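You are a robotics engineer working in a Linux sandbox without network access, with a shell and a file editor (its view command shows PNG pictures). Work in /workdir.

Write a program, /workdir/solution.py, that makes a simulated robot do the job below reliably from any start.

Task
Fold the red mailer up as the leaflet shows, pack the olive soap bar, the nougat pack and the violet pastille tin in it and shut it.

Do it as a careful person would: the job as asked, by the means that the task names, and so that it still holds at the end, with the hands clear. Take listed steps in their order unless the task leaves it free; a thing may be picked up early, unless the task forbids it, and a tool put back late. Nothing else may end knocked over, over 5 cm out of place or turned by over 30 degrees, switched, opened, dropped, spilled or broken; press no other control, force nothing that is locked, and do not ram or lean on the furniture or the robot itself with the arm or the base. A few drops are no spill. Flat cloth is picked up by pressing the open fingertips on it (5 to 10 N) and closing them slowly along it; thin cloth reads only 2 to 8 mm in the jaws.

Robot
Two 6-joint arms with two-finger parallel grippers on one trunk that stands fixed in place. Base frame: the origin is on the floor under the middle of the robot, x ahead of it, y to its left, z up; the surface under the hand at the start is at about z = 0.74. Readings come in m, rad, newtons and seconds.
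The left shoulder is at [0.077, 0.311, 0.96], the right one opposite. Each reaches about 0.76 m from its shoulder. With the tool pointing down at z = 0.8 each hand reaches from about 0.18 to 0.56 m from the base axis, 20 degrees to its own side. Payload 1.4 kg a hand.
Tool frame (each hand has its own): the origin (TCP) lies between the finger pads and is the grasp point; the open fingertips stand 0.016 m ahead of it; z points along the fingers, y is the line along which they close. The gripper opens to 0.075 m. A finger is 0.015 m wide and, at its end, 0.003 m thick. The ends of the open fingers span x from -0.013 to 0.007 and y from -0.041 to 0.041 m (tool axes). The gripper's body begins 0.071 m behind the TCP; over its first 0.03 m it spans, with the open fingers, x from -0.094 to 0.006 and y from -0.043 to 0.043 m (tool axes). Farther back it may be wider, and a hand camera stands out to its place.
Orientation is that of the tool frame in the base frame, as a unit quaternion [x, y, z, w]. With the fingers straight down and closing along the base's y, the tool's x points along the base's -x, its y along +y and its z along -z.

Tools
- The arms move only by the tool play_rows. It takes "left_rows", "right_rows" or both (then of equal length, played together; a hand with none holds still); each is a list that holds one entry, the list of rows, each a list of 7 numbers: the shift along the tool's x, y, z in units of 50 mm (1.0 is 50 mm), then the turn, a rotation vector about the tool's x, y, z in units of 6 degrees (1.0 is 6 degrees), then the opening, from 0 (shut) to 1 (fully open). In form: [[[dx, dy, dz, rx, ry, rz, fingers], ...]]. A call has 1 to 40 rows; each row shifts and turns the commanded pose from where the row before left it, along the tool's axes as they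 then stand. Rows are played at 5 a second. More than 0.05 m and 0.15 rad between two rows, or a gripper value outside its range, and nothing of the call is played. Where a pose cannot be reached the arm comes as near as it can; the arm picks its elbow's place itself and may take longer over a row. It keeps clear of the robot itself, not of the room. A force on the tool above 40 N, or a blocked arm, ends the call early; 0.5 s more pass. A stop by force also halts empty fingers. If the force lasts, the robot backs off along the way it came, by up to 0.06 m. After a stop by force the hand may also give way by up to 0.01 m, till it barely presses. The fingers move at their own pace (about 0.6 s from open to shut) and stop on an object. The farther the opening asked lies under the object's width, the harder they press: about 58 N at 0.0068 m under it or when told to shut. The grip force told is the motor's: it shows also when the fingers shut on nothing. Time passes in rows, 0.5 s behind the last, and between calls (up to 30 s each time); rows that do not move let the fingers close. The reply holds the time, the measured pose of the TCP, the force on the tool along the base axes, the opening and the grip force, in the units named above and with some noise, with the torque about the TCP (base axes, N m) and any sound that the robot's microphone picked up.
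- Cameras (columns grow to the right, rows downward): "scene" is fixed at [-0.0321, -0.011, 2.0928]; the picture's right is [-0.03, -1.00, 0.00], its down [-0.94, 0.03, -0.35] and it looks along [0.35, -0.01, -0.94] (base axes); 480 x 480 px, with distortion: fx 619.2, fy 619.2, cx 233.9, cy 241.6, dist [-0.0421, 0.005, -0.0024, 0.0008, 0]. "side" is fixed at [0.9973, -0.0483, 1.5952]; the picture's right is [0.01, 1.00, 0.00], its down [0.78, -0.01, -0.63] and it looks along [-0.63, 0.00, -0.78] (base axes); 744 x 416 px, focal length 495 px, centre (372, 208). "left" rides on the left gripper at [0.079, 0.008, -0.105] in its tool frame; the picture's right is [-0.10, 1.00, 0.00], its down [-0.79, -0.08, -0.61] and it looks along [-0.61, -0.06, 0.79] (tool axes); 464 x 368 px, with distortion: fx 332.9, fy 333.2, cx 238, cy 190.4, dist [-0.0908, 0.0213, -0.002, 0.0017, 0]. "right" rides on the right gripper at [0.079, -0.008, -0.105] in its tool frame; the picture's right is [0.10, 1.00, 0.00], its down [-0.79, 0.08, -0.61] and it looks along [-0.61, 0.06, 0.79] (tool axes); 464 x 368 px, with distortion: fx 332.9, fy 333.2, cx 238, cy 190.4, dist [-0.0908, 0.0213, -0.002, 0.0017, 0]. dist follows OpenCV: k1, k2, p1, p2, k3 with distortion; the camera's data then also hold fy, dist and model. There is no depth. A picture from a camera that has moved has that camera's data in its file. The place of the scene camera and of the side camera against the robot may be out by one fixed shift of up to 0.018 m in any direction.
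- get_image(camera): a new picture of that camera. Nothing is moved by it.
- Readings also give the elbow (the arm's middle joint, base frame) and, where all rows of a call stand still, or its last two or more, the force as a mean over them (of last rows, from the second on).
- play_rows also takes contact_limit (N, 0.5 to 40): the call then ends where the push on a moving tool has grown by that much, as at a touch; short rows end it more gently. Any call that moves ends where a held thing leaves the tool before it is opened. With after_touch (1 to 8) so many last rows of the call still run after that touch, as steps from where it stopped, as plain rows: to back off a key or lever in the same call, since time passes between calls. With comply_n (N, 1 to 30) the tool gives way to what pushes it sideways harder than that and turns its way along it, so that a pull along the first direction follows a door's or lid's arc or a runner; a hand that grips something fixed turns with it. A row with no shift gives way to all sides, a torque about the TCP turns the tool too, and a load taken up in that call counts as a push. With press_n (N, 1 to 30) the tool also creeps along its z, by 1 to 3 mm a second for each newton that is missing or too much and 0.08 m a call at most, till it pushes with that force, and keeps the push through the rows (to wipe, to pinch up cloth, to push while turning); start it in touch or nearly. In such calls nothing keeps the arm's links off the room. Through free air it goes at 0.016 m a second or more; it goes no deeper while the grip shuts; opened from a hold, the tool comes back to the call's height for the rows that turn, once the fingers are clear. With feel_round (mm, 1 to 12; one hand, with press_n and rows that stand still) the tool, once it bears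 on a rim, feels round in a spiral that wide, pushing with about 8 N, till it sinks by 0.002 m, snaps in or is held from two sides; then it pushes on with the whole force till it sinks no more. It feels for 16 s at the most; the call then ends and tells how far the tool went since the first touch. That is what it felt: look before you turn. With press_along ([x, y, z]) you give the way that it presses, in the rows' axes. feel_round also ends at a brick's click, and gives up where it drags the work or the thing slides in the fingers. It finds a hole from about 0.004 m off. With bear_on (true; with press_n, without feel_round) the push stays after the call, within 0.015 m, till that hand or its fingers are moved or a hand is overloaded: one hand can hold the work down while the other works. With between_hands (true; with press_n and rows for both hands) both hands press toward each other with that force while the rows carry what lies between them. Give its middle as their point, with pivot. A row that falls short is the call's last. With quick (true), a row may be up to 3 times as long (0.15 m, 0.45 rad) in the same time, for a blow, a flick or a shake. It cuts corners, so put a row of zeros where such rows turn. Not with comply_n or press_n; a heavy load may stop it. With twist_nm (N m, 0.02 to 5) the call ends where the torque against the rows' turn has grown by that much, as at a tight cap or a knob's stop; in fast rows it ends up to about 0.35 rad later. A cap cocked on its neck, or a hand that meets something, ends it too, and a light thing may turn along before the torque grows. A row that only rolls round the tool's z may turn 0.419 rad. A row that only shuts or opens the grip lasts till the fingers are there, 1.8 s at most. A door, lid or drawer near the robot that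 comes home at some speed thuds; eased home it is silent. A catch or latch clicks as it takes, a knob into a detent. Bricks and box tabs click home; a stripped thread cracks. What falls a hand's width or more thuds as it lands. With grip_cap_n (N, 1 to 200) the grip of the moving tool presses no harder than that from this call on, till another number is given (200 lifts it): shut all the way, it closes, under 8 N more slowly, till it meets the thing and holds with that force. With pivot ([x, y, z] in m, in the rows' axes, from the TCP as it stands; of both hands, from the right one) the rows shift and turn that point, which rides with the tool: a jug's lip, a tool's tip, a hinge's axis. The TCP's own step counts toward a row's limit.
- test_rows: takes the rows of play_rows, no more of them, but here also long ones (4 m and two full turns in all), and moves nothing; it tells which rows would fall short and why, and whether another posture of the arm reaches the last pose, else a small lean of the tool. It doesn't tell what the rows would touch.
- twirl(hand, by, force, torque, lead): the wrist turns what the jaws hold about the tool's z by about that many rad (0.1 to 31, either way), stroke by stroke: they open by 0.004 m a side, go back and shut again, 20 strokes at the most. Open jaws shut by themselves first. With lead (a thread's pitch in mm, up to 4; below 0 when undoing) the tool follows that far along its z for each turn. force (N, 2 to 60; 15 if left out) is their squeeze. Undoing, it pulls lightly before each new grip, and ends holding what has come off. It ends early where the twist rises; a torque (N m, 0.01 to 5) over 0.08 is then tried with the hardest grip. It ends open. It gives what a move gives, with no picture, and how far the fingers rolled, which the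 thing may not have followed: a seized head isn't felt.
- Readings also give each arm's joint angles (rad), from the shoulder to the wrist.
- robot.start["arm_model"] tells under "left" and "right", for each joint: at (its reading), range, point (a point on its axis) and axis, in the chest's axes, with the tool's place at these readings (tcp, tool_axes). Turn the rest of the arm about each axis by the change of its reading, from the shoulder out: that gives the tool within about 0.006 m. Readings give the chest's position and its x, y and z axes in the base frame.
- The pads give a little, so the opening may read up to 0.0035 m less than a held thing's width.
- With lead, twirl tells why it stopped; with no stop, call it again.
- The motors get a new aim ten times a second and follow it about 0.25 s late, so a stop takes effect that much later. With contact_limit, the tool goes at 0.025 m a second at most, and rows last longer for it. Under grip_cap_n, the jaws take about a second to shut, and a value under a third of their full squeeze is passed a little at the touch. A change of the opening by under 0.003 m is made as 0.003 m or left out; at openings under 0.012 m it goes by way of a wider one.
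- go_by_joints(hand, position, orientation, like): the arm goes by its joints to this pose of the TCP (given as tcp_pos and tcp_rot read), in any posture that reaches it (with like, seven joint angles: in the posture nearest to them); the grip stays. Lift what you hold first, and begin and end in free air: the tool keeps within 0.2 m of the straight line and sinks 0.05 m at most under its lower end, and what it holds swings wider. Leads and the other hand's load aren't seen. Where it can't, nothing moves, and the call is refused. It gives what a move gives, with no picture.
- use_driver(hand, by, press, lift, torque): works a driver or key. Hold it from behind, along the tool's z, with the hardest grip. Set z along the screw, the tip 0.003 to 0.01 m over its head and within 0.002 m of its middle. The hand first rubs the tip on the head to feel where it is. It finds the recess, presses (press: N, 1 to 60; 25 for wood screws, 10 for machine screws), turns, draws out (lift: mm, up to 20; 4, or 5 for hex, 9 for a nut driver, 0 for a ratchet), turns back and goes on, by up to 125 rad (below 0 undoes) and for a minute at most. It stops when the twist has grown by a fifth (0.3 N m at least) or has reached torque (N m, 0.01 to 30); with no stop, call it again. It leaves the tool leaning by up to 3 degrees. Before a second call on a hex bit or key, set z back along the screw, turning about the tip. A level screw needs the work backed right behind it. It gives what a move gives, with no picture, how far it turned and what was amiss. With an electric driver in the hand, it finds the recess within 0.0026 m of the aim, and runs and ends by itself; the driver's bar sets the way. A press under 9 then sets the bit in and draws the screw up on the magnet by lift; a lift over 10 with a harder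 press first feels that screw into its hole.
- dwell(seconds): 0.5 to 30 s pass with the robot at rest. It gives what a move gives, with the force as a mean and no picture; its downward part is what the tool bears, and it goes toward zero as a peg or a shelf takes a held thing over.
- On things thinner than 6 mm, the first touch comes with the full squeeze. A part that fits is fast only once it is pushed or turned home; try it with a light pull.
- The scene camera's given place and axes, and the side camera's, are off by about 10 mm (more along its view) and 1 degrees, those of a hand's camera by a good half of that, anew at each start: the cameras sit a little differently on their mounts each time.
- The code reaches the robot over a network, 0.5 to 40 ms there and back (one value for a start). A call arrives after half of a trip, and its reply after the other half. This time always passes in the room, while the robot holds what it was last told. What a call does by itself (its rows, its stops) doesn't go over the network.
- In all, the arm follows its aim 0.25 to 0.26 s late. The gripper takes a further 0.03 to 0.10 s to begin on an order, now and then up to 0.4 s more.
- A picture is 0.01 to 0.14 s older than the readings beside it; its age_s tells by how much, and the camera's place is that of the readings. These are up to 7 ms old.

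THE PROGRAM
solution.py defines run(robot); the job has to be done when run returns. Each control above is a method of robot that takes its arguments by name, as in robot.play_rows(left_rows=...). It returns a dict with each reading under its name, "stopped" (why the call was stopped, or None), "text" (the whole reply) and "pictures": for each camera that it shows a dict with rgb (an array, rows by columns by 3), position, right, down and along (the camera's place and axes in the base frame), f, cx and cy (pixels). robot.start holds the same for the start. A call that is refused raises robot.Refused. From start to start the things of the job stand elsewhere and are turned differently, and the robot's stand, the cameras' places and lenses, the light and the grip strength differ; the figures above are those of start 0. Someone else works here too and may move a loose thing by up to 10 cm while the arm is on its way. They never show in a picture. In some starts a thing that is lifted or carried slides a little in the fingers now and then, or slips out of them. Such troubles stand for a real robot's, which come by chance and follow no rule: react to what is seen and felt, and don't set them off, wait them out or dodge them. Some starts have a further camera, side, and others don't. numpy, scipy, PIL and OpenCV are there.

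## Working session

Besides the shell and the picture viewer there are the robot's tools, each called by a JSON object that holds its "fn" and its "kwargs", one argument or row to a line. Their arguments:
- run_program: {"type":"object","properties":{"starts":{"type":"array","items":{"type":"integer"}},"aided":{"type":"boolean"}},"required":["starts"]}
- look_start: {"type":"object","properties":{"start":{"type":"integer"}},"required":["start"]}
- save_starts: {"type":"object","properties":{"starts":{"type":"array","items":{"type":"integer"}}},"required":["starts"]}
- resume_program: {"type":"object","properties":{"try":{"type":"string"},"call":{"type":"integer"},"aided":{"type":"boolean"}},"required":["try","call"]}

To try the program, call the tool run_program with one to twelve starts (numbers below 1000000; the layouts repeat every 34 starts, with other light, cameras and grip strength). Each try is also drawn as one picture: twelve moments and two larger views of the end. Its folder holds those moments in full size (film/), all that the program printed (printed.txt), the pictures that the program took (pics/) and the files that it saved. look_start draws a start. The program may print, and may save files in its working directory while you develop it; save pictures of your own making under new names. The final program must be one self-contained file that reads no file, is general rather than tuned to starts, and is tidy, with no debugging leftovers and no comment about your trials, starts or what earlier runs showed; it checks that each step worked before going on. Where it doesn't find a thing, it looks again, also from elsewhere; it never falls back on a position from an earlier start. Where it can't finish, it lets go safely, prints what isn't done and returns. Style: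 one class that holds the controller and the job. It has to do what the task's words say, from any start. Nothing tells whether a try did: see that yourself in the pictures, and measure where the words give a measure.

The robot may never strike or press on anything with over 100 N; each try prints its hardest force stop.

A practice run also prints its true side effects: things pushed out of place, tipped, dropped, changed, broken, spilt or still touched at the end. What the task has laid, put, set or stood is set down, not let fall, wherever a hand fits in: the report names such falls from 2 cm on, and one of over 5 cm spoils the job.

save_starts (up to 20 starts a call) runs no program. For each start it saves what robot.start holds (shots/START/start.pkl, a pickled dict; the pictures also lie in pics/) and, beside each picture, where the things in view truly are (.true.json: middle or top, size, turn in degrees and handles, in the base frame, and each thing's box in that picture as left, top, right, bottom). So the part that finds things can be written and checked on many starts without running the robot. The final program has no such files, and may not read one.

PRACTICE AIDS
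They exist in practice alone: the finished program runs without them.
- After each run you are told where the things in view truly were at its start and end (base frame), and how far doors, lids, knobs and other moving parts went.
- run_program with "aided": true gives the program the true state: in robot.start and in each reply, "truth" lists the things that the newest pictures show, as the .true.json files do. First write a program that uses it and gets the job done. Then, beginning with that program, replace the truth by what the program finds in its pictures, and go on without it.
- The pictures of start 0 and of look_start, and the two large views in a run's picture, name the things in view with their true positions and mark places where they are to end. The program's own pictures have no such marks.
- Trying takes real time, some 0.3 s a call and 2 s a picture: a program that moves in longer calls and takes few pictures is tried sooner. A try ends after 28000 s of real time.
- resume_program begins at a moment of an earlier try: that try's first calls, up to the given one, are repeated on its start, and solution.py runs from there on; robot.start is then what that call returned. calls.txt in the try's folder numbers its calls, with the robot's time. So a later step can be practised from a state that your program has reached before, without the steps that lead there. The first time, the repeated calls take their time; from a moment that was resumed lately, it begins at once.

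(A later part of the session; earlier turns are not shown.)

```bash
cd /workdir && cat src/20_see.py src/22_track.py src/25_table.py
```

```text
    # ------------------------------------------------------------------ the mailer's model

    @staticmethod
    def rim_points():
        """For each panel, points along its outline with the way out of the panel at each."""
        rim = {}
        for name, (_, _, _, outline) in PANELS.items():
            sense = np.sign(cv2.contourArea(outline[:, :2].astype('f'), oriented=True))
            points, ways = [], []
            for a, b in zip(outline, np.roll(outline, -1, axis=0)):
                length = np.linalg.norm(b - a)
                count = max(1, int(length / 0.004) - 1)
                points += [a + (b - a) * (i + 1) / (count + 1) for i in range(count)]
                ways += [sense * np.cross(b - a, [0, 0, 1]) / length] * count
            rim[name] = (np.array(points), np.array(ways))
        return rim

    def frames(self, box=None, fold=None):
        """For each panel, the rotation and shift that take points of the flat pattern to where they are.

        The floor's own angle is its tilt about the back crease."""
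        box = self.box if box is None else box
        fold = fold or self.fold
        frames = {}
        for name, (parent, way, crease, _) in PANELS.items():
            if parent is None:
                axes, origin = turn('z', box[2]), np.array([box[0], box[1], TABLE + CARD / 2])
            else:
                axes, origin = frames[parent]
            bend = turn([way[1], -way[0], 0], fold[name])
            frames[name] = (axes @ bend, origin + axes @ (crease * (way - bend @ way)))
        return frames

    def at(self, a, b, z):
        """A place of the mailer's frame in the base frame."""
        return np.array([self.box[0], self.box[1], TABLE]) + turn('z', self.box[2]) @ [a, b, z]

    # ------------------------------------------------------------------ pictures

    @staticmethod
    def stated_pose(picture):
        u, _, v = np.linalg.svd(np.array([picture['right'], picture['down'], picture['along']]).T)
        return np.array(picture['position']), u @ v

    def view(self, name, picture):
        """A picture with its camera's true pose and its colours as log ratios, which shade hardly changes."""
        light = cv2.GaussianBlur(picture['rgb'].astype('f'), (0, 0), 0.6) + 4
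        red_green, green_blue = np.log(light[..., 0] / light[..., 1]), np.log(light[..., 1] / light[..., 2])
        wood = (red_green > 0.08) & (red_green < 0.5) & (green_blue > np.maximum(0.24, red_green - 0.03))
        colour = np.dstack([red_green, green_blue, np.log(light[..., 1])])
        if name not in self.wood or wood.mean() > 0.2:
            self.wood[name] = np.median(colour[wood], axis=0) if wood.any() else np.array([0.26, 0.41, 4.87])
        view = dict(picture, name=name, light=light, red_green=red_green, ground=wood, colour=colour - self.wood[name],
                    red=(red_green > 0.56) & (red_green - green_blue > 0.3) & (green_blue > -0.2),
                    joints={hand: self.read_joints(hand) for hand in SIDE}, width={hand: self.width(hand) for hand in SIDE})
        self.place_camera(view)
        view['hidden'] = self.robot_mask(view)
        return view

    def robot_mask(self, view):
        """Where in a view the robot may be in the way."""
        mask = np.zeros(view['red'].shape, 'u1')
        cube = np.array(list(itertools.product((-1, 1), repeat=3)))
        parts = [cube * [0.17, 0.44, 0.03] + [0, 0, 0.845]]
        for hand, joints in view['joints'].items():
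            tip, axes = self.true_pose(hand, joints)
            fingers = self.finger_points(view['width'][hand] / JAW)
            pieces = [fingers[fingers[:, 1] * side > 0] for side in (-1, 1)]
            if hand != view['name']:
                pieces += np.split(self.body_points(), [126, 158])
                chain = self.forward(hand, joints + self.offset[hand])[2]
                parts += [np.vstack([a + size * cube, b + size * cube])
                          for a, b, size in zip(chain, chain[1:], (0.045, 0.036, 0.048, 0.038))]
            margin = 0.002 if hand == view['name'] else 0.007
            parts += [(tip + piece @ axes.T + margin * cube[:, None]).reshape(-1, 3) for piece in pieces]
        for points in parts:
            points = points[(points - view['place']) @ view['axes'][:, 2] > 0.03]
            if len(points) > 2:
                cv2.fillConvexPoly(mask, cv2.convexHull(np.round(self.project(view, points)).astype('i')), 1)
        return mask > 0

    def place_camera(self, view):
        name = view['name']
        tip, tool = self.true_pose(name, view['joints'][name]) if name in SIDE else (np.zeros(3), np.eye(3))
        view['place'], view['axes'] = tip + tool @ self.mount[name][0], tool @ self.mount[name][1]

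    def look(self, name):
        return self.view(name, self.take(self.robot.get_image(camera=name))['pictures'][name])

    @staticmethod
    def project(view, points, pose=None):
        """Pixels of points; those behind the camera or far to its side come out well off the picture."""
        place, axes = pose or (view['place'], view['axes'])
        seen = (points - place) @ axes
        depth = np.maximum(seen[..., 2], 0.005)
        x, y = np.clip(seen[..., 0] / depth, -5, 5), np.clip(seen[..., 1] / depth, -5, 5)
        k1, k2, p1, p2, k3 = view.get('dist', np.zeros(5))
        r2 = np.minimum(x * x + y * y, 1.5)
        radial = 1 + r2 * (k1 + r2 * (k2 + r2 * k3))
        x, y = x * radial + 2 * p1 * x * y + p2 * (r2 + 2 * x * x), y * radial + p1 * (r2 + 2 * y * y) + 2 * p2 * x * y
        return np.stack([view['f'] * x + view['cx'], view.get('fy', view['f']) * y + view['cy']], axis=-1)

    @staticmethod
    def sample(image, pixels):
        return map_coordinates(image.astype('f', copy=False), [pixels[..., 1], pixels[..., 0]], order=1)

    def from_above(self, view, image, xs, ys, height=0.0):
        """An image of the view laid out on a level plane, rows along x and columns along y."""
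        x, y = np.meshgrid(xs, ys, indexing='ij')
        return self.sample(image, self.project(view, np.stack([x, y, np.full_like(x, TABLE + height)], axis=-1)))

    def silhouette(self, view, frames):
        """Where the mailer shows in a view, with its panels placed as in frames."""
        outlines = [PANELS[name][3] @ axes.T + origin for name, (axes, origin) in frames.items()]
        mask = np.zeros(view['red'].shape, 'u1')
        if not outlines:
            return mask
        pixels = np.round(self.project(view, np.vstack(outlines)) * 8).astype('i')
        for polygon in np.split(pixels, np.cumsum([len(outline) for outline in outlines])[:-1]):
            cv2.fillPoly(mask, [polygon], 1, shift=3)
        return mask

    def edges(self, view, frames, reach):
        """Matches the model's outline with the nearest places, within reach pixels, where red gives way to table.

        Gives each match's panel, its point in the flat pattern, the pixel found and the edge's normal there."""
        names, flat, points, out = [], [], [], []
        for index, (name, (axes, origin)) in enumerate(frames.items()):
            rim, ways = self.rim[name]
            face = rim + [0, 0, np.sign((view['place'] - origin) @ axes[:, 2]) * CARD / 2]
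            names.append(np.full(len(rim), index))
            flat.append(face)
            points.append(face @ axes.T + origin)
            out.append(np.stack([ways @ axes.T, np.cross(ways, [0, 0, 1]) @ axes.T], axis=1))
        names, flat, points, out = map(np.concatenate, (names, flat, points, out))
        pixels = self.project(view, points)
        across, along = (self.project(view, points + 0.001 * out[:, i]) - pixels for i in (0, 1))
        normal = along[:, ::-1] * [1, -1] / (np.linalg.norm(along, axis=1)[:, None] + 1e-9)
        normal *= np.sign((normal * across).sum(axis=1))[:, None]
        mask = self.silhouette(view, frames)
        keep = ((pixels > 3) & (pixels < np.array(mask.shape[::-1]) - 4)).all(axis=1)
        keep &= (self.sample(mask, pixels + 3 * normal) < 0.3) & (self.sample(mask, pixels - 3 * normal) > 0.7)
        names, flat, pixels, normal = names[keep], flat[keep], pixels[keep], normal[keep]
        steps = np.arange(-reach - 4, reach + 4.1, 0.5)
        ray = pixels[:, None] + steps[None, :, None] * normal[:, None]
        shade, red, ground = (self.sample(view[key], ray) for key in ('red_green', 'red', 'ground'))
        drop = shade[:, 6:-10] - shade[:, 10:-6]
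        score = drop * (red[:, 3:-13] > 0.5) * (np.maximum(ground[:, 12:-4], ground[:, 16:]) > 0.5)
        steps = steps[8:-8]
        best = np.clip((score * (1 - 0.3 * np.abs(steps) / reach)).argmax(axis=1), 1, len(steps) - 2)
        each = np.arange(len(best))
        low, peak, high = (drop[each, best + i] for i in (-1, 0, 1))
        distance = steps[best] + 0.5 * np.clip((low - high) / np.minimum(2 * (low - 2 * peak + high), -1e-6), -1, 1)
        good = score[each, best] > 0.15
        return names[good], flat[good], (pixels + distance[:, None] * normal)[good], normal[good]

    def misfit(self, view, frames, matches, pose=None):
        """How many pixels each matched point of the model lies from its edge."""
        names, flat, pixels, normal = matches
        axes, origin = (np.array(part)[names] for part in zip(*frames.values()))
        points = np.einsum('nij,nj->ni', axes, flat) + origin
        return ((self.project(view, points, pose) - pixels) * normal).sum(axis=1)

    def find_blank(self, views):
        """Place and heading of the flat blank from scratch, and the share of it that shows red there."""
        cell, half = 0.004, 70
        xs, ys = np.arange(-0.1, 1.1, cell), np.arange(-0.8, 0.8, cell)
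        evidence = np.mean([self.from_above(view, view['red'].astype('f') - view['ground'], xs, ys, CARD)
                            for view in views], axis=0).astype('f')
        best = (-np.inf, None)
        for heading in range(-180, 180, 4):
            shape = np.zeros((2 * half + 1,) * 2, 'u1')
            for _, _, _, outline in PANELS.values():
                corners = (outline @ turn('z', heading).T)[:, 1::-1] / cell + half
                cv2.fillPoly(shape, [np.round(corners).astype('i')], 1)
            pattern = 2 * shape.astype('f') - cv2.dilate(shape, np.ones((13, 13), 'u1'))
            _, score, _, (j, i) = cv2.minMaxLoc(cv2.matchTemplate(evidence, pattern, cv2.TM_CCORR))
            if score > best[0]:
                best = (score, np.array([xs[i + half], ys[j + half], heading]),
                        evidence[i:i + 2 * half + 1, j:j + 2 * half + 1][shape > 0].mean())
        return best[1:]

    def fit_camera(self, view, reaches, slack):
        """Moves a view's camera, by about slack (m, rad), till the model fits; gives the fit's information matrix."""
        frames = self.frames()
        start = (view['place'], view['axes'])
        slack = np.repeat(slack, 3)
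        change = np.zeros(6)

        def moved(change):
            return start[0] + change[:3], spin(change[3:]) @ start[1]

        for reach in reaches:
            matches = self.edges(view, frames, reach)
            noise = reach / 5
            change = least_squares(
                lambda x: np.r_[self.robust(self.misfit(view, frames, matches, moved(x)) / noise), x / slack],
                change, x_scale=slack).x
            view['place'], view['axes'] = moved(change)
        error = self.misfit(view, frames, matches)
        slope = np.array([self.misfit(view, frames, matches, moved(change + 1e-6 * unit)) - error
                          for unit in np.eye(6)]) / 1e-6
        close = np.abs(error) < 1
        view['matched'], view['missed'] = close.sum(), (~close).sum()
        return slope[:, close] @ slope[:, close].T / 0.7 ** 2

    @staticmethod
    def robust(error):
        """Residuals whose squares grow only slowly for outliers."""
        return np.sign(error) * np.sqrt(np.log1p(error ** 2))


    # ------------------------------------------------------------------ following the mailer

    def locked_creases(self):
        """The creases that the walls whose tabs have clicked home keep square."""
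        parts = ('outer', 'top', 'inner', 'front ear', 'back ear')
        return {f'{side} {part}': 90.0 for side in SIDE if self.latched[side] for part in parts}

    def overlap(self, views, box, fold):
        """The area (m^2, all views together) that is red inside the model's silhouette, less the area that isn't."""
        frames = self.frames(box, fold)
        return sum(float(cv2.sumElems(view['evidence'] * self.silhouette(view, frames))[0]) for view in views)

    def scan_creases(self, views, panels, expected):
        """Tries each of these creases at all angles; where the views can't tell, it stays as expected.

        Where the floor is tilted, the back wall lies flat."""
        for panel in panels:
            most = 90 if panel in ('floor', 'front', 'back') or 'outer' in panel else 145
            angles = np.r_[expected[panel], self.fold[panel], np.arange(0 if panel == 'floor' else -10, most + 1, 5.0)]
            folds = [{**self.fold, panel: angle, **({'back': angle} if panel == 'floor' and angle else {})} for angle in angles]
            self.fold = max(folds, key=lambda fold: self.overlap(views, self.box, fold)
                            - 1.2e-4 * min(abs(fold[panel] - expected[panel]) / 30, 1))

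    def scan_table(self, views):
        """Looks for the mailer, folded as it is thought to be, all round where it is thought to be."""
        view, half = views[0], 70
        centre = self.project(view, self.at(0, 0, 0.03))
        per_metre = np.array([self.project(view, self.at(0, 0, 0.03) + step) - centre for step in np.eye(3)[:2] / 100]) * 100
        padded = cv2.copyMakeBorder(view['evidence'], half, half, half, half, cv2.BORDER_CONSTANT, value=0)
        boxes = [self.box]
        for heading in self.box[2] + np.arange(-48, 49, 6):
            shape = self.silhouette(view, self.frames([*self.box[:2], heading])).astype('f')
            pixel = cv2.minMaxLoc(cv2.matchTemplate(padded, shape, cv2.TM_CCORR))[3]
            boxes.append(np.r_[self.box[:2] + np.linalg.solve(per_metre.T, np.array(pixel) - half), heading])
        self.box = max(boxes, key=lambda box: self.overlap(views, box, self.fold) + 3e-4 * (box is boxes[0]))

    def fit_edges(self, views, doubtful):
        """Fits the mailer's pose and all its creases to the edges of the red, each as freely as it is in doubt."""
        panels = [panel for panel in PANELS if panel != 'floor' and panel not in self.locked_creases()]
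        most = [90 if panel in ('front', 'back') or 'outer' in panel else 180 for panel in panels]
        start = np.r_[self.box, [self.fold[panel] for panel in panels]]
        slack = np.r_[0.006, 0.006, 3, [8 if panel in doubtful else 3 if abs(self.fold[panel]) > 15 else 1 for panel in panels]]

        def frames(state):
            return self.frames(state[:3], {**self.fold, **dict(zip(panels, np.minimum(state[3:], most)))})

        def errors(state):
            placed = frames(state)
            return np.concatenate([self.robust(self.misfit(view, placed, found) / noise) / 2
                                   for view, found, noise in matches] + [(state - start) / slack])

        state = start
        for reach in (7, 4, 2.5):
            matches = [(view, self.edges(view, frames(state), reach * view['zoom']), reach * view['zoom'] / 4)
                       for view in views]
            state = least_squares(errors, state, x_scale=slack, max_nfev=8).x
        self.box = np.r_[state[:2], wrap(state[2])]
        self.fold.update(zip(panels, np.minimum(state[3:], most)))

    def fit_mailer(self, views, doubtful):
        """Fits the model to the views, once from where it is thought to be and once from a search all round."""
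        for view in views:
            pixel = np.linalg.norm(self.at(0, 0, 0.03) - view['place']) / view['f']
            zoom = max(1, 0.0015 / pixel)
            closed = cv2.morphologyEx((view['red'] | view['hidden']).astype('u1'), cv2.MORPH_CLOSE,
                                      np.ones((2 * int(1.5 * zoom) + 3,) * 2, 'u1'))
            outside = ~binary_fill_holes(closed)
            evidence = view['red'] - (0.5 + 0.5 * view['ground']) * outside
            view.update(zoom=zoom, evidence=(evidence * pixel ** 2).astype('f'), ground=~(view['red'] | view['hidden']))
        locked = self.locked_creases()
        box, expected, fits = self.box, {**self.fold, **locked}, []
        doubtful = [panel for panel in doubtful if panel not in locked]
        for moved in (False, True):
            self.box, self.fold = box, dict(expected)
            if moved:
                self.scan_table(views)
            self.scan_creases(views, doubtful, expected)
            self.scan_table(views)
            self.scan_creases(views, doubtful, expected)
            self.fit_edges(views, doubtful)
            fits.append((self.overlap(views, self.box, self.fold) - 1e-4 * moved, self.box, self.fold))
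            if not doubtful:
                break
        _, self.box, self.fold = max(fits, key=lambda fit: fit[0])

    def track(self, *doubtful, hand=None):
        """Looks where the mailer is and how it is folded; the creases named may be far from what was expected."""
        self.fit_mailer([self.look(name) for name in self.fixed + [hand] * bool(hand)], doubtful)

    def inspect(self, hand, *doubtful):
        """As track, with a close look by one hand at its own side of the mailer; that hand then stands clear."""
        view = self.gaze(hand, self.at(0, 0.1 * SIDE[hand], 0.03), [0.26], self.box[2] - SIDE[hand] * np.array([90, 70, 50, 30]))
        self.park(hand)
        self.fit_mailer([self.look(name) for name in self.fixed] + [view] * bool(view), doubtful)

    # ------------------------------------------------------------------ the table and the goods

    def survey(self, views):
        """Finds the bare strip of table round the blank: its near, left and right ends and the leaflet's foot."""
        cell = 0.004
        xs, ys = np.arange(0.08, 1.0, cell), np.arange(-0.7, 0.7, cell)
        bare = np.zeros((len(xs), len(ys)))
        for view in views:
            red_green, green_blue, green = np.moveaxis(view['colour'], -1, 0)
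            off = np.maximum(np.abs(red_green) / 0.08, np.abs(green_blue) / 0.12)
            votes = 0.9 * ((off < 1) & (np.abs(green) < 0.45)) - 1.1 * ((off > 1.7) | (green < -1.1))
            bare += self.from_above(view, votes * ~(view['red'] | view['hidden']), xs, ys)

        def end(votes, start, way):
            """The index up to which the votes, counted from a start, are most for bare table."""
            return start + way * int(np.cumsum(votes[start::way]).argmax())

        i, j = np.searchsorted(xs, self.at(0.04, 0, 0)[0]), np.searchsorted(ys, self.at(0.04, 0, 0)[1])
        rows = slice(i - 15, i + 35)
        for _ in range(2):
            right, left = (end(bare[rows].sum(axis=0), j, way) for way in (-1, 1))
            near = end(bare[:, right:left].sum(axis=1), i, -1)
            rows = slice(near, i + 35)
        self.near, self.left, self.right = xs[near], ys[left], ys[right]
        beyond = cv2.blur(bare, (5, 1))
        foot = np.array([xs[end(beyond[:, k] + 0.05, i, 1)] for k in range(right, left + 1)])
        self.far = np.stack([ys[right:left + 1], minimum_filter(median_filter(foot, 41), 5)], axis=1)

    def room_on_table(self, points):
        """How far points keep from the table's near and left edges, from the mat and from the leaflet."""
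        x, y = points[..., 0], points[..., 1]
        return np.array([x - self.near, self.left - y, y - self.right, np.interp(y, *self.far.T) - x])

    def clutter(self, without=None):
        """Points on what stands about: the parts on the mat, the leaflets that lean back behind, and the goods."""
        x, y = np.meshgrid(np.arange(self.near, 0.9, 0.008), np.arange(-0.72, 0.5, 0.008))
        foot = np.where(y < self.right, self.near + 0.4, np.interp(y, *self.far.T))
        mat = y < self.right
        for pose in self.goods.values():
            mat &= np.hypot(x - pose[0], y - pose[1]) > 0.07
        height = np.maximum(0.068 * mat, np.minimum(2 * (x - foot), 0.27) * (y < self.left))
        points = [np.stack([x, y, TABLE + height * part], axis=-1)[height > 0] for part in (0.3, 0.65, 1)]
        for name, pose in self.goods.items():
            outline = self.outline(name, pose)
            points += [np.linspace(outline, outline.mean(axis=0), 4).reshape(-1, 3)] * (name != without)
        return np.vstack(points)

    @staticmethod
    def outline(name, pose, top=THICK):
        """Points round the top face of one of the goods at a pose (x, y, heading of its length)."""
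        width, length, _ = GOODS[name]
        around = np.arange(24) * np.pi / 12
        ring = np.stack([np.cos(around), np.sin(around)], axis=1)
        if width != length:
            ring /= np.abs(ring).max(axis=1)[:, None]
        return np.c_[ring * [length / 2, width / 2], np.zeros(24)] @ turn('z', pose[2]).T + [*pose[:2], TABLE + top]

    @staticmethod
    def likeness(name, view, inside):
        """For each pixel, from -1 to 1, how much it looks like one of the goods; 0 where the robot is in the way.

        Inside the box no table shows, and the red card tints the goods."""
        def distance(colours):
            return np.min([np.linalg.norm((view['colour'] - colour) * [1, 0.8, 0.15], axis=-1) for colour in colours], axis=0)

        tints = np.outer(range(1 + 2 * inside), [0.1, -0.02, -0.3])
        others = [(0.61, -0.26, -0.5), (0.9, -0.15, -1.3)] if inside else [
            (0, 0, 0), (0, 0, -0.6), (0.3, -0.13, -0.3), (0.61, -0.26, -0.5), (-0.24, -0.38, -0.8), (-0.23, -0.35, 0.5),
            (-0.55, -0.9, -0.7)]
        mine = distance([colour + tint for colour in GOODS[name][2] for tint in tints])
        rest = distance(others + [GOODS[other][2][0] + tint for other in GOODS if other != name for tint in tints])
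        return np.clip(2 * (rest - mine) / (rest + mine), -1, 1) * ~view['hidden']

    def screened(self, view, point):
        """Where in a view the panels are that stand between the camera and a point."""
        return self.silhouette(view, {name: (axes, origin) for name, (axes, origin) in self.frames().items()
                                      if (view['place'] - origin) @ axes[:, 2] * ((point - origin) @ axes[:, 2]) < 0}) > 0

    def mouth(self, view):
        """Where in a view the open top of the box is."""
        corners = np.array([self.at(a * 0.051, b * 0.084, 0.064) for a, b in ((1, 1), (1, -1), (-1, -1), (-1, 1))])
        return cv2.fillConvexPoly(np.zeros(view['red'].shape, 'u1'), np.round(self.project(view, corners)).astype('i'), 1) > 0

    def spot(self, name, views, around=None, inside=False):
        """The pose of one of the goods: on the strip, within 0.13 m of a place, or in the box; None if it doesn't show."""
        cell, half, top = 0.003, 22, THICK + CARD * inside
        low, high = ([self.near, self.right], [self.near + 0.5, self.left]) if around is None else (
            around[:2] - 0.13, around[:2] + 0.13)
        xs, ys = (np.arange(a - half * cell, b + half * cell, cell) for a, b in zip(low, high))
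        images = [self.likeness(name, view, inside) * (self.mouth(view) if inside else 1) for view in views]
        if around is not None:
            images = [image * ~self.screened(view, np.r_[around[:2], TABLE + top]) for view, image in zip(views, images)]
        evidence = np.sum([self.from_above(view, image, xs, ys, top) for view, image in zip(views, images)], axis=0)
        room = self.room_on_table(np.stack(np.meshgrid(xs, ys, indexing='ij'), axis=-1))
        evidence = np.where((room.min(axis=0) > -0.025) & (room[3] > 0.01), evidence, np.minimum(evidence, 0)).astype('f')
        best = (0.15 * GOODS[name][0] * GOODS[name][1] / cell ** 2, None)
        for heading in range(0, 180, 10):
            shape = np.zeros((2 * half + 1,) * 2, 'f')
            cv2.fillPoly(shape, [np.round(self.outline(name, (0, 0, heading))[:, 1::-1] / cell + half).astype('i')], 1)
            rim = cv2.dilate(shape, np.ones((7, 7), 'u1')) - shape
            scores = (cv2.matchTemplate(evidence, shape, cv2.TM_CCORR)
                      - cv2.matchTemplate(np.maximum(evidence, 0), rim, cv2.TM_CCORR))
            _, score, _, (j, i) = cv2.minMaxLoc(scores)
            if score > best[0]:
                best = (score, np.array([xs[i + half], ys[j + half], heading]))
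        if best[1] is None:
            return None
        xs, ys = (np.arange(-0.075, 0.075, 0.0015) + centre for centre in best[1][:2])
        grid = np.stack([*np.meshgrid(xs, ys, indexing='ij'), np.ones((len(xs), len(ys)))], axis=-1).astype('f')
        images = [self.from_above(view, image, xs, ys, top) for view, image in zip(views, images)]

        def shapes(pose):
            upper, lower = self.outline(name, pose, top), self.outline(name, pose, top - THICK)
            for view in views:
                cast = lower + (view['place'] - lower) * THICK / (view['place'][2] - lower[0, 2])
                faces = ConvexHull(np.vstack([upper, cast])[:, :2]).equations.astype('f')
                yield np.clip(0.5 - (grid @ faces.T).max(axis=-1) / 0.003, 0, 1)

        pose = minimize(lambda pose: -sum((shape * image).sum() for shape, image in zip(shapes(pose), images)), best[1],
                        method='Nelder-Mead', options=dict(
                            initial_simplex=best[1] + np.vstack([np.zeros(3), np.diag([0.004, 0.004, 7])]), maxfev=70)).x
        shown = max((shape * np.sign(image)).sum() / shape.sum() for shape, image in zip(shapes(pose), images))
        return pose if shown > 0.35 else None
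```

```bash
cd /workdir && cat src/30_cal.py src/40_fold.py src/42_plan.py
```

```text
    # ------------------------------------------------------------------ calibrating on the flat blank

    @staticmethod
    def lean(yaw=0.0, pitch=0.0, roll=0.0):
        """Tool axes: at zero the fingers point down and close along y, with the camera toward the robot.

        Roll tips the pads so that the fingers point to the left; pitch points them away from the camera."""
        return turn('z', yaw) @ turn('x', roll) @ turn('y', -pitch) @ TOOL_DOWN

    def viewpoints(self, hand, count):
        """Poses as unlike each other as may be from which a hand's camera sees much of the blank."""
        s = SIDE[hand]
        place, axes = self.mount[hand]
        rim = np.vstack([self.rim[name][0] @ frame.T + origin for name, (frame, origin) in self.frames().items()
                         if name not in ('floor', 'back', 'lid')])
        choices = []
        for yaw, (tilt, way), distance, a in itertools.product(
                range(-150, 61, 30), [(0, 0), (35, 0), (35, -50), (35, -100), (55, -100), (35, 60)],
                (0.22, 0.27, 0.32), (-0.02, 0.08)):
            tool = turn([np.sin(np.radians(s * way)), -np.cos(np.radians(way)), 0], tilt) @ self.lean(s * yaw)
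            gaze = tool @ [-0.42, 0, 0.91]
            camera = self.at(a, 0, 0) - distance * gaze
            tip = camera - tool @ place
            joints, room = self.motor_joints(hand, tip, tool)
            seen = (rim - camera) @ tool @ axes
            x, y = seen[:, :2].T / np.maximum(seen[:, 2], 1e-3)
            shown = ((np.abs(x) < 0.65) & (y > -0.55) & (y < np.where(np.abs(x) < 0.2, 0.3, -0.05))).mean()
            if (room > 0.15 and gaze[2] < -0.6 and shown > 0.4 and tip[2] > TABLE + 0.09 and camera[0] > 0.22
                    and camera[2] > TABLE + 0.13 and 0.27 < tip[0] < 0.54 and s * tip[1] > -0.22):
                choices.append((shown, joints, (tip, tool, 1.0)))
        chosen = [max(choices, key=lambda choice: choice[0])] if choices else []
        while 0 < len(chosen) < min(count, len(choices)):
            chosen.append(max(choices, key=lambda choice: choice[0] * min(
                np.linalg.norm((choice[1] - other[1]) * [1, 1, 1, 2, 2, 1]) for other in chosen)))
        route = chosen[:1]
        while len(route) < len(chosen):
            route.append(min((choice for choice in chosen if not any(choice is done for done in route)),
                             key=lambda choice: np.abs(choice[1] - route[-1][1]).max()))
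        return [choice[2] for choice in route]

    def fingertips(self, views):
        """Pixels of the two open fingertips, where the pictures of one hand show them against colour."""
        colour = np.max([view['light'][..., 0] - view['light'][..., 2] for view in views], axis=0)
        grey = (colour < 0.45 * np.median(colour[:150])).astype('u1')
        found = []
        for y in (-0.039, 0.039):
            point = np.array([0.0045, y, 0.0])
            column, line = self.project(views[0], point, self.mount[views[0]['name']]).astype(int)
            window = cv2.morphologyEx(grey[line - 40:line + 50, column - 35:column + 35], cv2.MORPH_OPEN,
                                      np.ones((3, 3), 'u1'))
            lines, columns = np.nonzero(window)
            if len(lines) > 100 and lines.min() > 2:
                found.append((point, np.array([columns[lines < lines.min() + 2].mean() + column - 35,
                                               lines.min() - 0.5 + line - 40])))
        return found

    def solve_calibration(self, shots, stated, tips):
        """Joint offsets, camera mounts and the blank's pose that best explain what the hands' cameras saw.

        A shot is a view, its camera's pose in the blank's frame and the whitener of that pose's error."""
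        guess = self.box.copy()
        arm = np.r_[np.radians([0.6, 0.6, 0.6, 4, 1.5, 2.5]), [0.005] * 3, [0.007] * 3, [0.003] * 3, [0.008] * 2]
        slack = np.r_[arm, arm, 0.03, 0.03, 3]

        def apply(x):
            for hand, part in zip(SIDE, x[:-3].reshape(2, -1)):
                self.offset[hand] = part[:6]
                self.mount[hand] = (stated[hand][0] + part[6:9], spin(part[9:12]) @ stated[hand][1])
                # The readings are about right straight ahead of the shoulder, whatever the joints' offsets.
                ahead = np.array([0.35, 0.3 * SIDE[hand], 0.85])
                tilt = spin([*part[15:], 0])
                tip = self.forward(hand, self.inverse(hand, ahead, TOOL_DOWN)[0] + part[:6])[0]
                self.base[hand] = (ahead + part[12:15] - tilt @ tip, tilt)
            self.box = guess + x[-3:]

        def errors(x):
            apply(x)
            heading, found = turn('z', self.box[2]), []
            for view, (place, axes), whitener in shots:
                self.place_camera(view)
                found.append(whitener @ np.r_[heading.T @ (view['place'] - self.at(0, 0, 0)) - place,
                                              spin_of(heading.T @ view['axes'] @ axes.T)])
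            for view, point, pixel in tips:
                found.append((self.project(view, point, self.mount[view['name']]) - pixel) / 1.5)
            return np.concatenate(found)

        x = least_squares(lambda x: np.r_[errors(x), x / slack], np.zeros(len(slack)), x_scale=slack).x
        x = least_squares(lambda x: np.r_[3 * self.robust(errors(x) / 3), x / slack], x, x_scale=slack).x
        misfit = np.sqrt(np.mean(errors(x) ** 2))
        for hand in SIDE:
            self.goal[hand] = (*self.true_pose(hand, self.inverse(hand, *self.sent[hand])[0]), *self.goal[hand][2:])
        return misfit

    def shot(self, view, rough):
        """A hand's view of the blank with the camera's pose against it, or None where too little of it shows."""
        if rough:
            seen, _ = self.find_blank([view])
            if abs(wrap(seen[2] - self.box[2])) < 15:
                back = turn('z', self.box[2] - seen[2])
                view['place'] = self.at(0, 0, 0) + back @ (view['place'] - [seen[0], seen[1], TABLE])
                view['axes'] = back @ view['axes']
        information = self.fit_camera(view, (30, 20, 12, 6, 3, 3), (0.015, 0.06))
        if view['matched'] < 60 or view['missed'] > 0.25 * view['matched']:
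            return None
        heading = turn('z', self.box[2])
        both = np.kron(np.eye(2), heading)
        spread = both.T @ np.linalg.inv(information + np.eye(6)) @ both + np.diag([0.0007] * 3 + [0.002] * 3) ** 2
        return (view, (heading.T @ (view['place'] - self.at(0, 0, 0)), heading.T @ view['axes']),
                np.linalg.cholesky(np.linalg.inv(spread)).T)

    def calibrate(self):
        """Finds the blank, and on its known outline the true pose of both arms and of every camera."""
        stated = dict(self.mount)
        self.park(*SIDE)
        fixed = [self.look(name) for name in self.fixed]
        self.box, _ = self.find_blank(fixed)
        shots, tips, close = [], [], []
        for hand in SIDE:
            views = []
            for pose in self.viewpoints(hand, 6):
                self.travel(hand, pose)
                views.append(self.look(hand))
                shot = self.shot(views[-1], rough=not any(done[0]['name'] == hand for done in shots))
                if shot:
                    shots.append(shot)
                    self.solve_calibration(shots, stated, tips)
            tips += [(views[0], *tip) for tip in self.fingertips(views)]
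            close += views
            self.park(hand)
        misfit = self.solve_calibration(shots, stated, tips)
        for view in fixed:
            self.fit_camera(view, (20, 12, 6, 3, 3), (0.012, 0.015))
            self.mount[view['name']] = (view['place'], view['axes'])
        if misfit > 3 or any(sum(shot[0]['name'] == hand for shot in shots) < 3 for hand in SIDE):
            self.mount = stated
            raise Hindered('the cameras do not agree on the blank')
        for view in close:
            self.place_camera(view)
        for view in fixed + close:
            view['hidden'] = self.robot_mask(view)
        self.survey(fixed + close)
        space = self.free_space(self.clutter())
        self.stations = {name: self.plan_station(name, space) for name in STATIONS}


    # ------------------------------------------------------------------ strokes

    def crease(self, panel, angle):
        """A panel's rotation and shift, as frames gives them, were it folded to this angle."""
        return self.frames(fold={**self.fold, panel: angle})[panel]

    @staticmethod
    def between(keys, steps):
        """Values from key to key, no step in any column larger than the one given for it."""
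        keys = np.array(keys, float)
        values = [keys[0]] if len(keys) == 1 else []
        for key, following in zip(keys, keys[1:]):
            count = int(np.ceil((np.abs(following - key) / steps).max() - 1e-6))
            values += list(np.linspace(key, following, max(count, 1) + 1)[1:])
        return values

    def stroke(self, panel, edge, yaw, *keys, lift=0.0):
        """Poses in which the pad of the outer finger takes a panel round by a point (a, b) of its edge.

        The tool's yaw is about the one given. Each key gives: the panel's angle, how far the fingertip's leading
        corner reaches past the edge, the push toward the crease, the jaws' opening, and the tool's skew against
        the edge, its pitch, and its roll toward the crease."""
        inward = -PANELS[panel][1]
        sense = inward @ turn('z', yaw)[:, 1]
        path = []
        for angle, bite, push, opening, skew, pitch, roll in self.between(keys, [4, 0.005, 3, 0.15, 7.5, 7.5, 7.5]):
            frame, origin = self.crease(panel, angle)
            axes = self.aim(yaw + sense * skew, pitch, sense * roll)
            corner = origin + frame @ [*edge, 0] + bite * self.aim(yaw, 0, sense * roll)[:, 2]
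            across = axes[:, 1] * np.sign(axes[:, 1] @ frame @ (inward + UP))
            path.append((corner + 0.01 * axes[:, 0] + opening * JAW / 2 * across, axes, opening,
                         frame @ (push * inward + lift * UP)))
        return path

    def touch(self, panel, fold, spot, axes, opening=0.0, finger=0):
        """The pose in which the fingers touch a panel from outside at a spot (a, b), with the creases as in fold.

        With open jaws, finger is the side (tool y) of the one that touches."""
        fold = {**self.fold, **fold}
        family = [panel]
        for name, (parent, *_) in PANELS.items():
            if parent in family and abs(fold[name]) < 15:
                family.append(name)
        outlines = [PANELS[name][3][:, :2].astype('f') for name in family]
        frame, origin = self.frames(fold=fold)[panel]
        points = self.finger_points(0.0)
        points = points[points[:, 1] * finger >= 0] @ axes.T @ frame + [*spot, 0]
        depth = next((point[2] for point in points[np.argsort(-points[:, 2])] if any(
            cv2.pointPolygonTest(outline, point[:2].tolist(), True) > -0.001 for outline in outlines)), 0.0)
        return origin + frame @ [*spot, -depth - CARD / 2] - finger * opening * JAW / 2 * axes[:, 1], axes, opening

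    def shove(self, panel, *keys):
        """Poses in which the shut fingers push a panel round from outside.

        Each key gives: the panel's angle, the spot (a, b) of the pattern that the tips are at, and the tool's yaw,
        pitch and roll."""
        return [self.touch(panel, {panel: angle}, (a, b), self.aim(*lean))
                for angle, a, b, *lean in self.between(keys, [4, 0.012, 0.012, 7, 7, 7])]

    def roll_over(self, side, *keys):
        """Poses in which the inner finger takes a standing side wall's inner half over and down into the box.

        Each key gives: that half's angle from upright, the finger's distance from its crease, the jaws' opening,
        the tool's roll toward the box and the finger's push."""
        s = SIDE[side]
        path = []
        for angle, reach, opening, roll, push in self.between(keys, [6, 0.006, 0.12, 6, 2]):
            fold = {f'{side} outer': 91, f'{side} top': min(angle, 90), f'{side} inner': max(angle - 90, 0)}
            pose = self.touch(f'{side} inner', fold, (0.0, s * (0.163 + reach)), self.aim(0, 33, -s * roll), opening, -s)
            path.append((*pose, push * self.frames(fold={**self.fold, **fold})[f'{side} inner'][0][:, 2]))
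        return path

    def come_to(self, hand, pose, approach, within):
        """Brings a hand to a pose close to the mailer while nothing holds that, and sees that it is still there."""
        self.travel(hand, pose, approach)
        self.settle(hand, within)
        box, fold = self.box, dict(self.fold)
        self.track()
        if np.linalg.norm(self.box[:2] - box[:2]) > 0.01 or abs(wrap(self.box[2] - box[2])) > 5:
            raise Hindered('the mailer is no longer where it was')
        self.box, self.fold = box, fold

    def pin(self, hand, panel, a, b, axes, opening=0.0, force=16.0):
        """Presses a panel flat with the fingertips."""
        frame, origin = self.frames()[panel]
        self.come_to(hand, (origin + frame @ [a, b, 0.014], axes, opening), -0.025 * UP, 0.003)
        self.move(hand, (self.at(a, b, CARD),), (None, None, None, -force * UP), step=0.006)

    def get_under(self, hand, panel, edge, yaw, push=5.5):
        """Gets a finger under the edge of a flat panel while the other hand pins the blank.

        The fingertip rocks on the table: one corner lifts the edge by friction, then the other turns in under it.
        Gives the last key of that stroke."""
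        holder = OTHER[hand]
        way, crease = PANELS[panel][1:3]
        inward = turn('z', self.box[2]) @ -way
        per_mm = np.degrees(0.001 / (way[:2] @ edge - crease))
        keys = [(0, 0.0015, push, 0.55, 18, -12, 12), (8 * per_mm, 0, push, 0.55, 18, 14, 12),
                (8 * per_mm, 0, push, 0.55, -10, 20, 25), (20 * per_mm, 0, 3, 0.5, -4, 36, 36)]
        tip, axes, opening, _ = self.stroke(panel, edge, yaw, keys[0])[0]
        self.travel(hand, (tip + 0.008 * (UP - inward), axes, opening), -0.03 * UP)
        self.settle(hand)
        self.move(hand, (tip - 0.008 * inward, None, None, -5 * UP), (tip, None, None, 2 * inward - 5 * UP), step=0.004)
        pressing = self.goal[holder][3][2] * UP
        self.play({hand: self.line(hand, [(None, None, None, push * inward - 4 * UP)]),
                   holder: self.line(holder, [(None, None, None, pressing - push / 3 * inward)])})
        if (tip - self.pose(hand)[0]) @ inward > 0.004:
            self.move(hand, (None, None, None, (push + 2) * inward - 3 * UP))
        path = self.stroke(panel, edge, yaw, *keys)
        downs = np.interp(np.arange(len(path)), [-1, 3, 7, len(path) - 1], [4, 2, 1, 0])
        self.play({hand: [(*pose[:3], pose[3] - down * UP) for pose, down in zip(path, downs)]})
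        return keys[-1]

    def carry(self, hand, panel, *keys):
        """Poses in which a hand that pinches a panel moves the mailer.

        Each key gives: the mailer's pose, the floor's tilt, the panel's angle and the push down on the table."""
        frame, origin = self.frames()[panel]
        tip, axes, opening, force = self.goal[hand]
        tip, axes = frame.T @ (tip - origin), frame.T @ axes
        start = (*self.box, self.fold['floor'], self.fold[panel], -force[2])
        path = []
        for *box, self.fold['floor'], self.fold[panel], press in self.between([start, *keys], [0.012, 0.012, 4, 4, 4, 2]):
            self.box = np.array(box)
            frame, origin = self.frames()[panel]
            path.append((origin + frame @ tip, frame @ axes, opening, -press * UP))
        return path

    def pinch_pose(self, box, side, b, pitch):
        """The pose of jaws round the front wall, with their camera to one side and b off the middle toward it."""
        frame, origin = self.frames(box)['front']
        return origin + frame @ [-0.092, side * b, 0], frame @ turn('y', -90) @ self.lean(-90 * side, pitch)

    def pinch(self, hand, *grip):
        """Pinches the raised front wall from its free edge."""
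        tip, axes = self.pinch_pose(self.box, *grip)
        out = -self.frames()['front'][0][:, 0]
        self.come_to(hand, (tip + 0.04 * out, axes, 0.4), -0.02 * out, 0.002)
        self.move(hand, (tip,), (None, None, 0.0), (None,))
        if not 0.001 < self.width(hand) < 0.008:
            raise Hindered('the front wall is not in the jaws')

    def grip_lasts(self, hand, grip, boxes, space):
        """Through how many of these poses a hand can take the mailer in one grip; the fraction tells how easily."""
        tip, axes = self.pinch_pose(np.zeros(3), *grip)
        card = KDTree(self.card_points(np.zeros(3)))
        ease = np.minimum.accumulate(np.min(
            [self.ease_at(hand, boxes, tip + up * UP, axes, space, card)[0] for up in (0, 0.06)], axis=0))
        return (ease > 0.03).sum() + min(ease[ease > 0.03].min(initial=1), 0.5)

    def slide(self, to):
        """Brings the mailer to a pose by its front wall, in as many grips as the arms' reach demands."""
        for _ in range(4):
            if np.linalg.norm(to[:2] - self.box[:2]) < 0.012 and abs(to[2] - self.box[2]) < 5:
                return
            boxes, space = np.linspace(self.box, to, 13), self.free_space(self.clutter())
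            lasts, hand, grip = max((self.grip_lasts(hand, grip, boxes, space), hand, grip) for hand in SIDE
                                    for grip in itertools.product((1, -1), (0.045, 0), (10, 25, 40)))
            if lasts < 3:
                break
            self.pinch(hand, *grip)
            self.play({hand: self.carry(hand, 'front', (*boxes[int(lasts) - 1], 0, self.fold['front'], 1))})
            self.let_go(hand)
            self.park(hand)
            self.track()
            if lasts > len(boxes):
                return
        raise Hindered('the mailer is out of reach')

    def hold(self, hand, to, b=0.05, pitch=40.0, force=13.0):
        """Takes the mailer by its front wall, b toward the hand's side, slides it to a pose and presses it down."""
        grip = (SIDE[hand], b, pitch)
        if self.grip_lasts(hand, grip, self.box[None], self.free_space(self.clutter())) < 1:
            self.slide(to)
        self.pinch(hand, *grip)
        self.play({hand: self.carry(hand, 'front', (*to, 0, 90, 1), (*to, 0, 90, force))})
        self.track()

    def let_go(self, hand, opening=0.4):
        self.move(hand, (None, None, None, FREE), (None, None, opening), (None,), (self.goal[hand][0] + 0.07 * UP,))

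    def depth_in_blank(self, points, panels=PANELS):
        """How far inside these panels of the flat blank points (a, b) lie; below zero: how far outside."""
        cell, half = 0.002, 200
        shape = np.zeros((2 * half + 1,) * 2, 'u1')
        for name in panels:
            cv2.fillPoly(shape, [np.round(PANELS[name][3][:, :2] / cell + half).astype('i')], 1)
        shape = cv2.morphologyEx(shape, cv2.MORPH_CLOSE, np.ones((3, 3), 'u1'))
        depth = distance_transform_edt(shape) - distance_transform_edt(1 - shape)
        return self.sample(depth, np.clip(points / cell + half, 0, 2 * half)) * cell

    def drag_spots(self, boxes, leans):
        """For each hand a spot on the flat of the blank that it can follow through these poses."""
        flat = [name for name, (axes, _) in self.frames().items() if axes[2, 2] > 0.98]
        grid = np.array(list(itertools.product(np.arange(-0.1, 0.26, 0.015), np.arange(-0.21, 0.211, 0.015), [CARD])))
        grid = grid[self.depth_in_blank(grid[:, :2], flat) > 0.027]
        tracks = np.array([[*box[:2], TABLE] + grid @ turn('z', box[2]).T for box in boxes])
        middle, card = tracks.mean(axis=(0, 1)), self.card_points()
        space, costs, joints = self.free_space(self.clutter(), card[card[:, 2] > TABLE + 0.02]), {}, {}
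        for hand, s in SIDE.items():
            wish = [np.clip(middle[0], 0.36, 0.46), middle[1] + 0.12 * s, TABLE]
            cost = (np.linalg.norm(tracks - wish, axis=2) + np.maximum(0.25 - self.ease(hand, tracks, leans[hand], space), 0)
                    + (self.room_on_table(tracks).min(axis=0) < 0.02)).max(axis=0)
            best = np.argsort(cost)[:40]
            costs[hand], joints[hand] = (cost[best], grid[best]), self.motor_joints(hand, tracks[:, best], leans[hand])[0]
        apart = self.apart({'left': joints['left'][:, :, None], 'right': joints['right'][:, None]}).min(axis=0)
        cost = costs['left'][0][:, None] + costs['right'][0] + 10 * np.maximum(0.04 - apart, 0)
        return {hand: costs[hand][1][index] for hand, index in zip(SIDE, np.unravel_index(cost.argmin(), cost.shape))}

    def drag(self, *boxes):
        """Slides the flat blank through these poses under the fingertips of both hands, which slip on it a little."""
        boxes = [self.box, *boxes, boxes[-1] + 0.3 * (boxes[-1] - self.box)]
        leans = {hand: self.lean(-25 * s, 20, -15 * s) for hand, s in SIDE.items()}
        spots = self.drag_spots(boxes, leans)
        for hand in SIDE:
            self.travel(hand, (self.at(*spots[hand]) + 0.012 * UP, leans[hand], 0.0), -0.03 * UP)
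            self.settle(hand, 0.004)
        paths = {hand: self.line(hand, [(self.at(*spots[hand]),), (None, None, None, -7 * UP)], 0.0061) for hand in SIDE}
        for self.box in self.between(boxes, [0.012, 0.012, 4]):
            for hand, path in paths.items():
                way = self.at(*spots[hand]) - path[-1][0]
                path.append((self.at(*spots[hand]), leans[hand], 0.0, 4 * way / (np.linalg.norm(way) + 1e-6) - 7 * UP))
        self.play(paths)
        self.play({hand: self.line(hand, [(None, None, None, FREE), (self.goal[hand][0] + 0.03 * UP,)])
                   for hand in SIDE})


    # ------------------------------------------------------------------ where the work is done

    def blank_outline(self, box, panels=PANELS):
        return np.vstack([self.rim[name][0][::3] for name in panels]) @ turn('z', box[2]).T + [*box[:2], 0]

    def ease_at(self, hand, boxes, tip, axes, space, card):
        """For the mailer at each of these poses: how easily a hand takes a pose that goes with it, and by which joints."""
        turns, places = about(2, np.radians(boxes[:, 2])), boxes * [1, 1, 0]
        tip, axes = places + turns @ tip, turns @ axes
        joints = self.motor_joints(hand, tip, axes)[0]
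        links = (self.forward(hand, joints + self.offset[hand])[2][:, 2:] - places[:, None]) @ turns
        return np.minimum(self.ease(hand, tip, axes, space), 0.1 + 12 * (card.query(links)[0].min(axis=1) - 0.04)), joints

    def plan_station(self, name, space):
        """The mailer's pose in which the arms most easily reach all that a step asks, with room on the table."""
        headings, sweep, aside, standing, worker, holding, working = STATIONS[name]
        m = -1 if name.startswith('right') else 1
        hands = (OTHER[worker], worker)[::m]
        boxes = np.array(list(itertools.product(np.arange(0.33, 0.49, 0.01), np.arange(-0.13, 0.131, 0.01), headings))) * [1, 1, m]
        card = KDTree(self.card_points(np.zeros(3), {**dict.fromkeys(PANELS, 0), 'back': 85 * standing}))
        margins, joints, footing = [], {}, [(-0.045, 0.09, 0), (-0.045, -0.09, 0)]
        for hand, poses in zip(hands, (holding, working)):
            for pose in np.reshape(poses, (-1, 6)) * [0.001, 0.001 * m, 0.001, m, 1, m]:
                ease, joints[hand] = self.ease_at(hand, boxes, pose[:3] + TABLE * UP, self.lean(*pose[3:]), space, card)
                margins += [ease, 0.2 + 10 * self.apart(joints)] if len(joints) > 1 and name != 'packing' else [ease]
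                footing += [pose[:3]] * int(pose[2] < 0.005)
        outline = np.vstack([PANELS[panel][3] for panel in PANELS if name == 'blank' or 'inner' in panel])
        for points, edges, turns in ((np.array(footing), slice(4), [0]), (outline, slice(2, 4), sweep)):
            for turned in turns:
                placed = points @ about(2, -np.radians(boxes[:, 2] + turned)) + (boxes * [1, 1, 0])[:, None]
                margins.append(0.1 + 15 * self.room_on_table(placed)[edges].min(axis=(0, 2)))
        usual = [0.41, (self.left + self.right) / 2 + aside, boxes[:, 2].mean()]
        return boxes[((np.maximum(0.3 - np.array(margins), 0) ** 3).sum(axis=0) + (boxes - usual) ** 2 @ [0.3, 0.5, 2e-5]).argmin()]

    def way_of_blank(self):
        """Poses by which the flat blank goes to its station, turning about its middle."""
        middle, goal = np.array([0.043, 0, 0]), self.stations['blank']
        start, end = (box[:2] + (turn('z', box[2]) @ middle)[:2] for box in (self.box, goal))
        turns = self.box[2] + wrap(goal[2] - self.box[2]) * np.linspace(0, 1, 25)
        way = []
        for t, heading in zip(np.linspace(0, 1, 25), turns):
            box = np.r_[start + (end - start) * t - (turn('z', heading) @ middle)[:2], heading]
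            _, _, mat, leaflet = np.minimum(self.room_on_table(self.blank_outline(box)).min(axis=1) - 0.015, 0)
            way.append(box + np.array([leaflet, -mat, 0]) * (0 < t < 1))
        return way

    def clear_of_work(self, points, steps):
        """How far points on the table keep from what the mailer, and the fingers at its edges, sweep in these steps."""
        def local(boxes):
            return np.array([(points[..., :2] - box[:2]) @ turn('z', box[2])[:2, :2] for box in boxes])

        way = self.way_of_blank() if 'blank' in steps else [self.box]
        a, b = np.moveaxis(local(self.between([way[-1], *map(self.stations.get, steps)], [0.02, 0.02, 6])), -1, 0)
        gaps = [np.hypot(np.maximum(np.abs(a) - 0.056, 0), np.maximum(np.abs(b) - 0.226, 0))]
        if 'blank' in steps:
            gaps.append(-self.depth_in_blank(local(way)))
        for step, finger in {'blank': (-0.135, 0.03), 'right wall': (0.008, -0.24), 'left wall': (0.008, 0.24)}.items():
            if step in steps:
                gaps.append(np.linalg.norm(local([self.stations[step]]) - finger, axis=-1) - 0.022)
        return np.vstack(gaps).min(axis=0)
```

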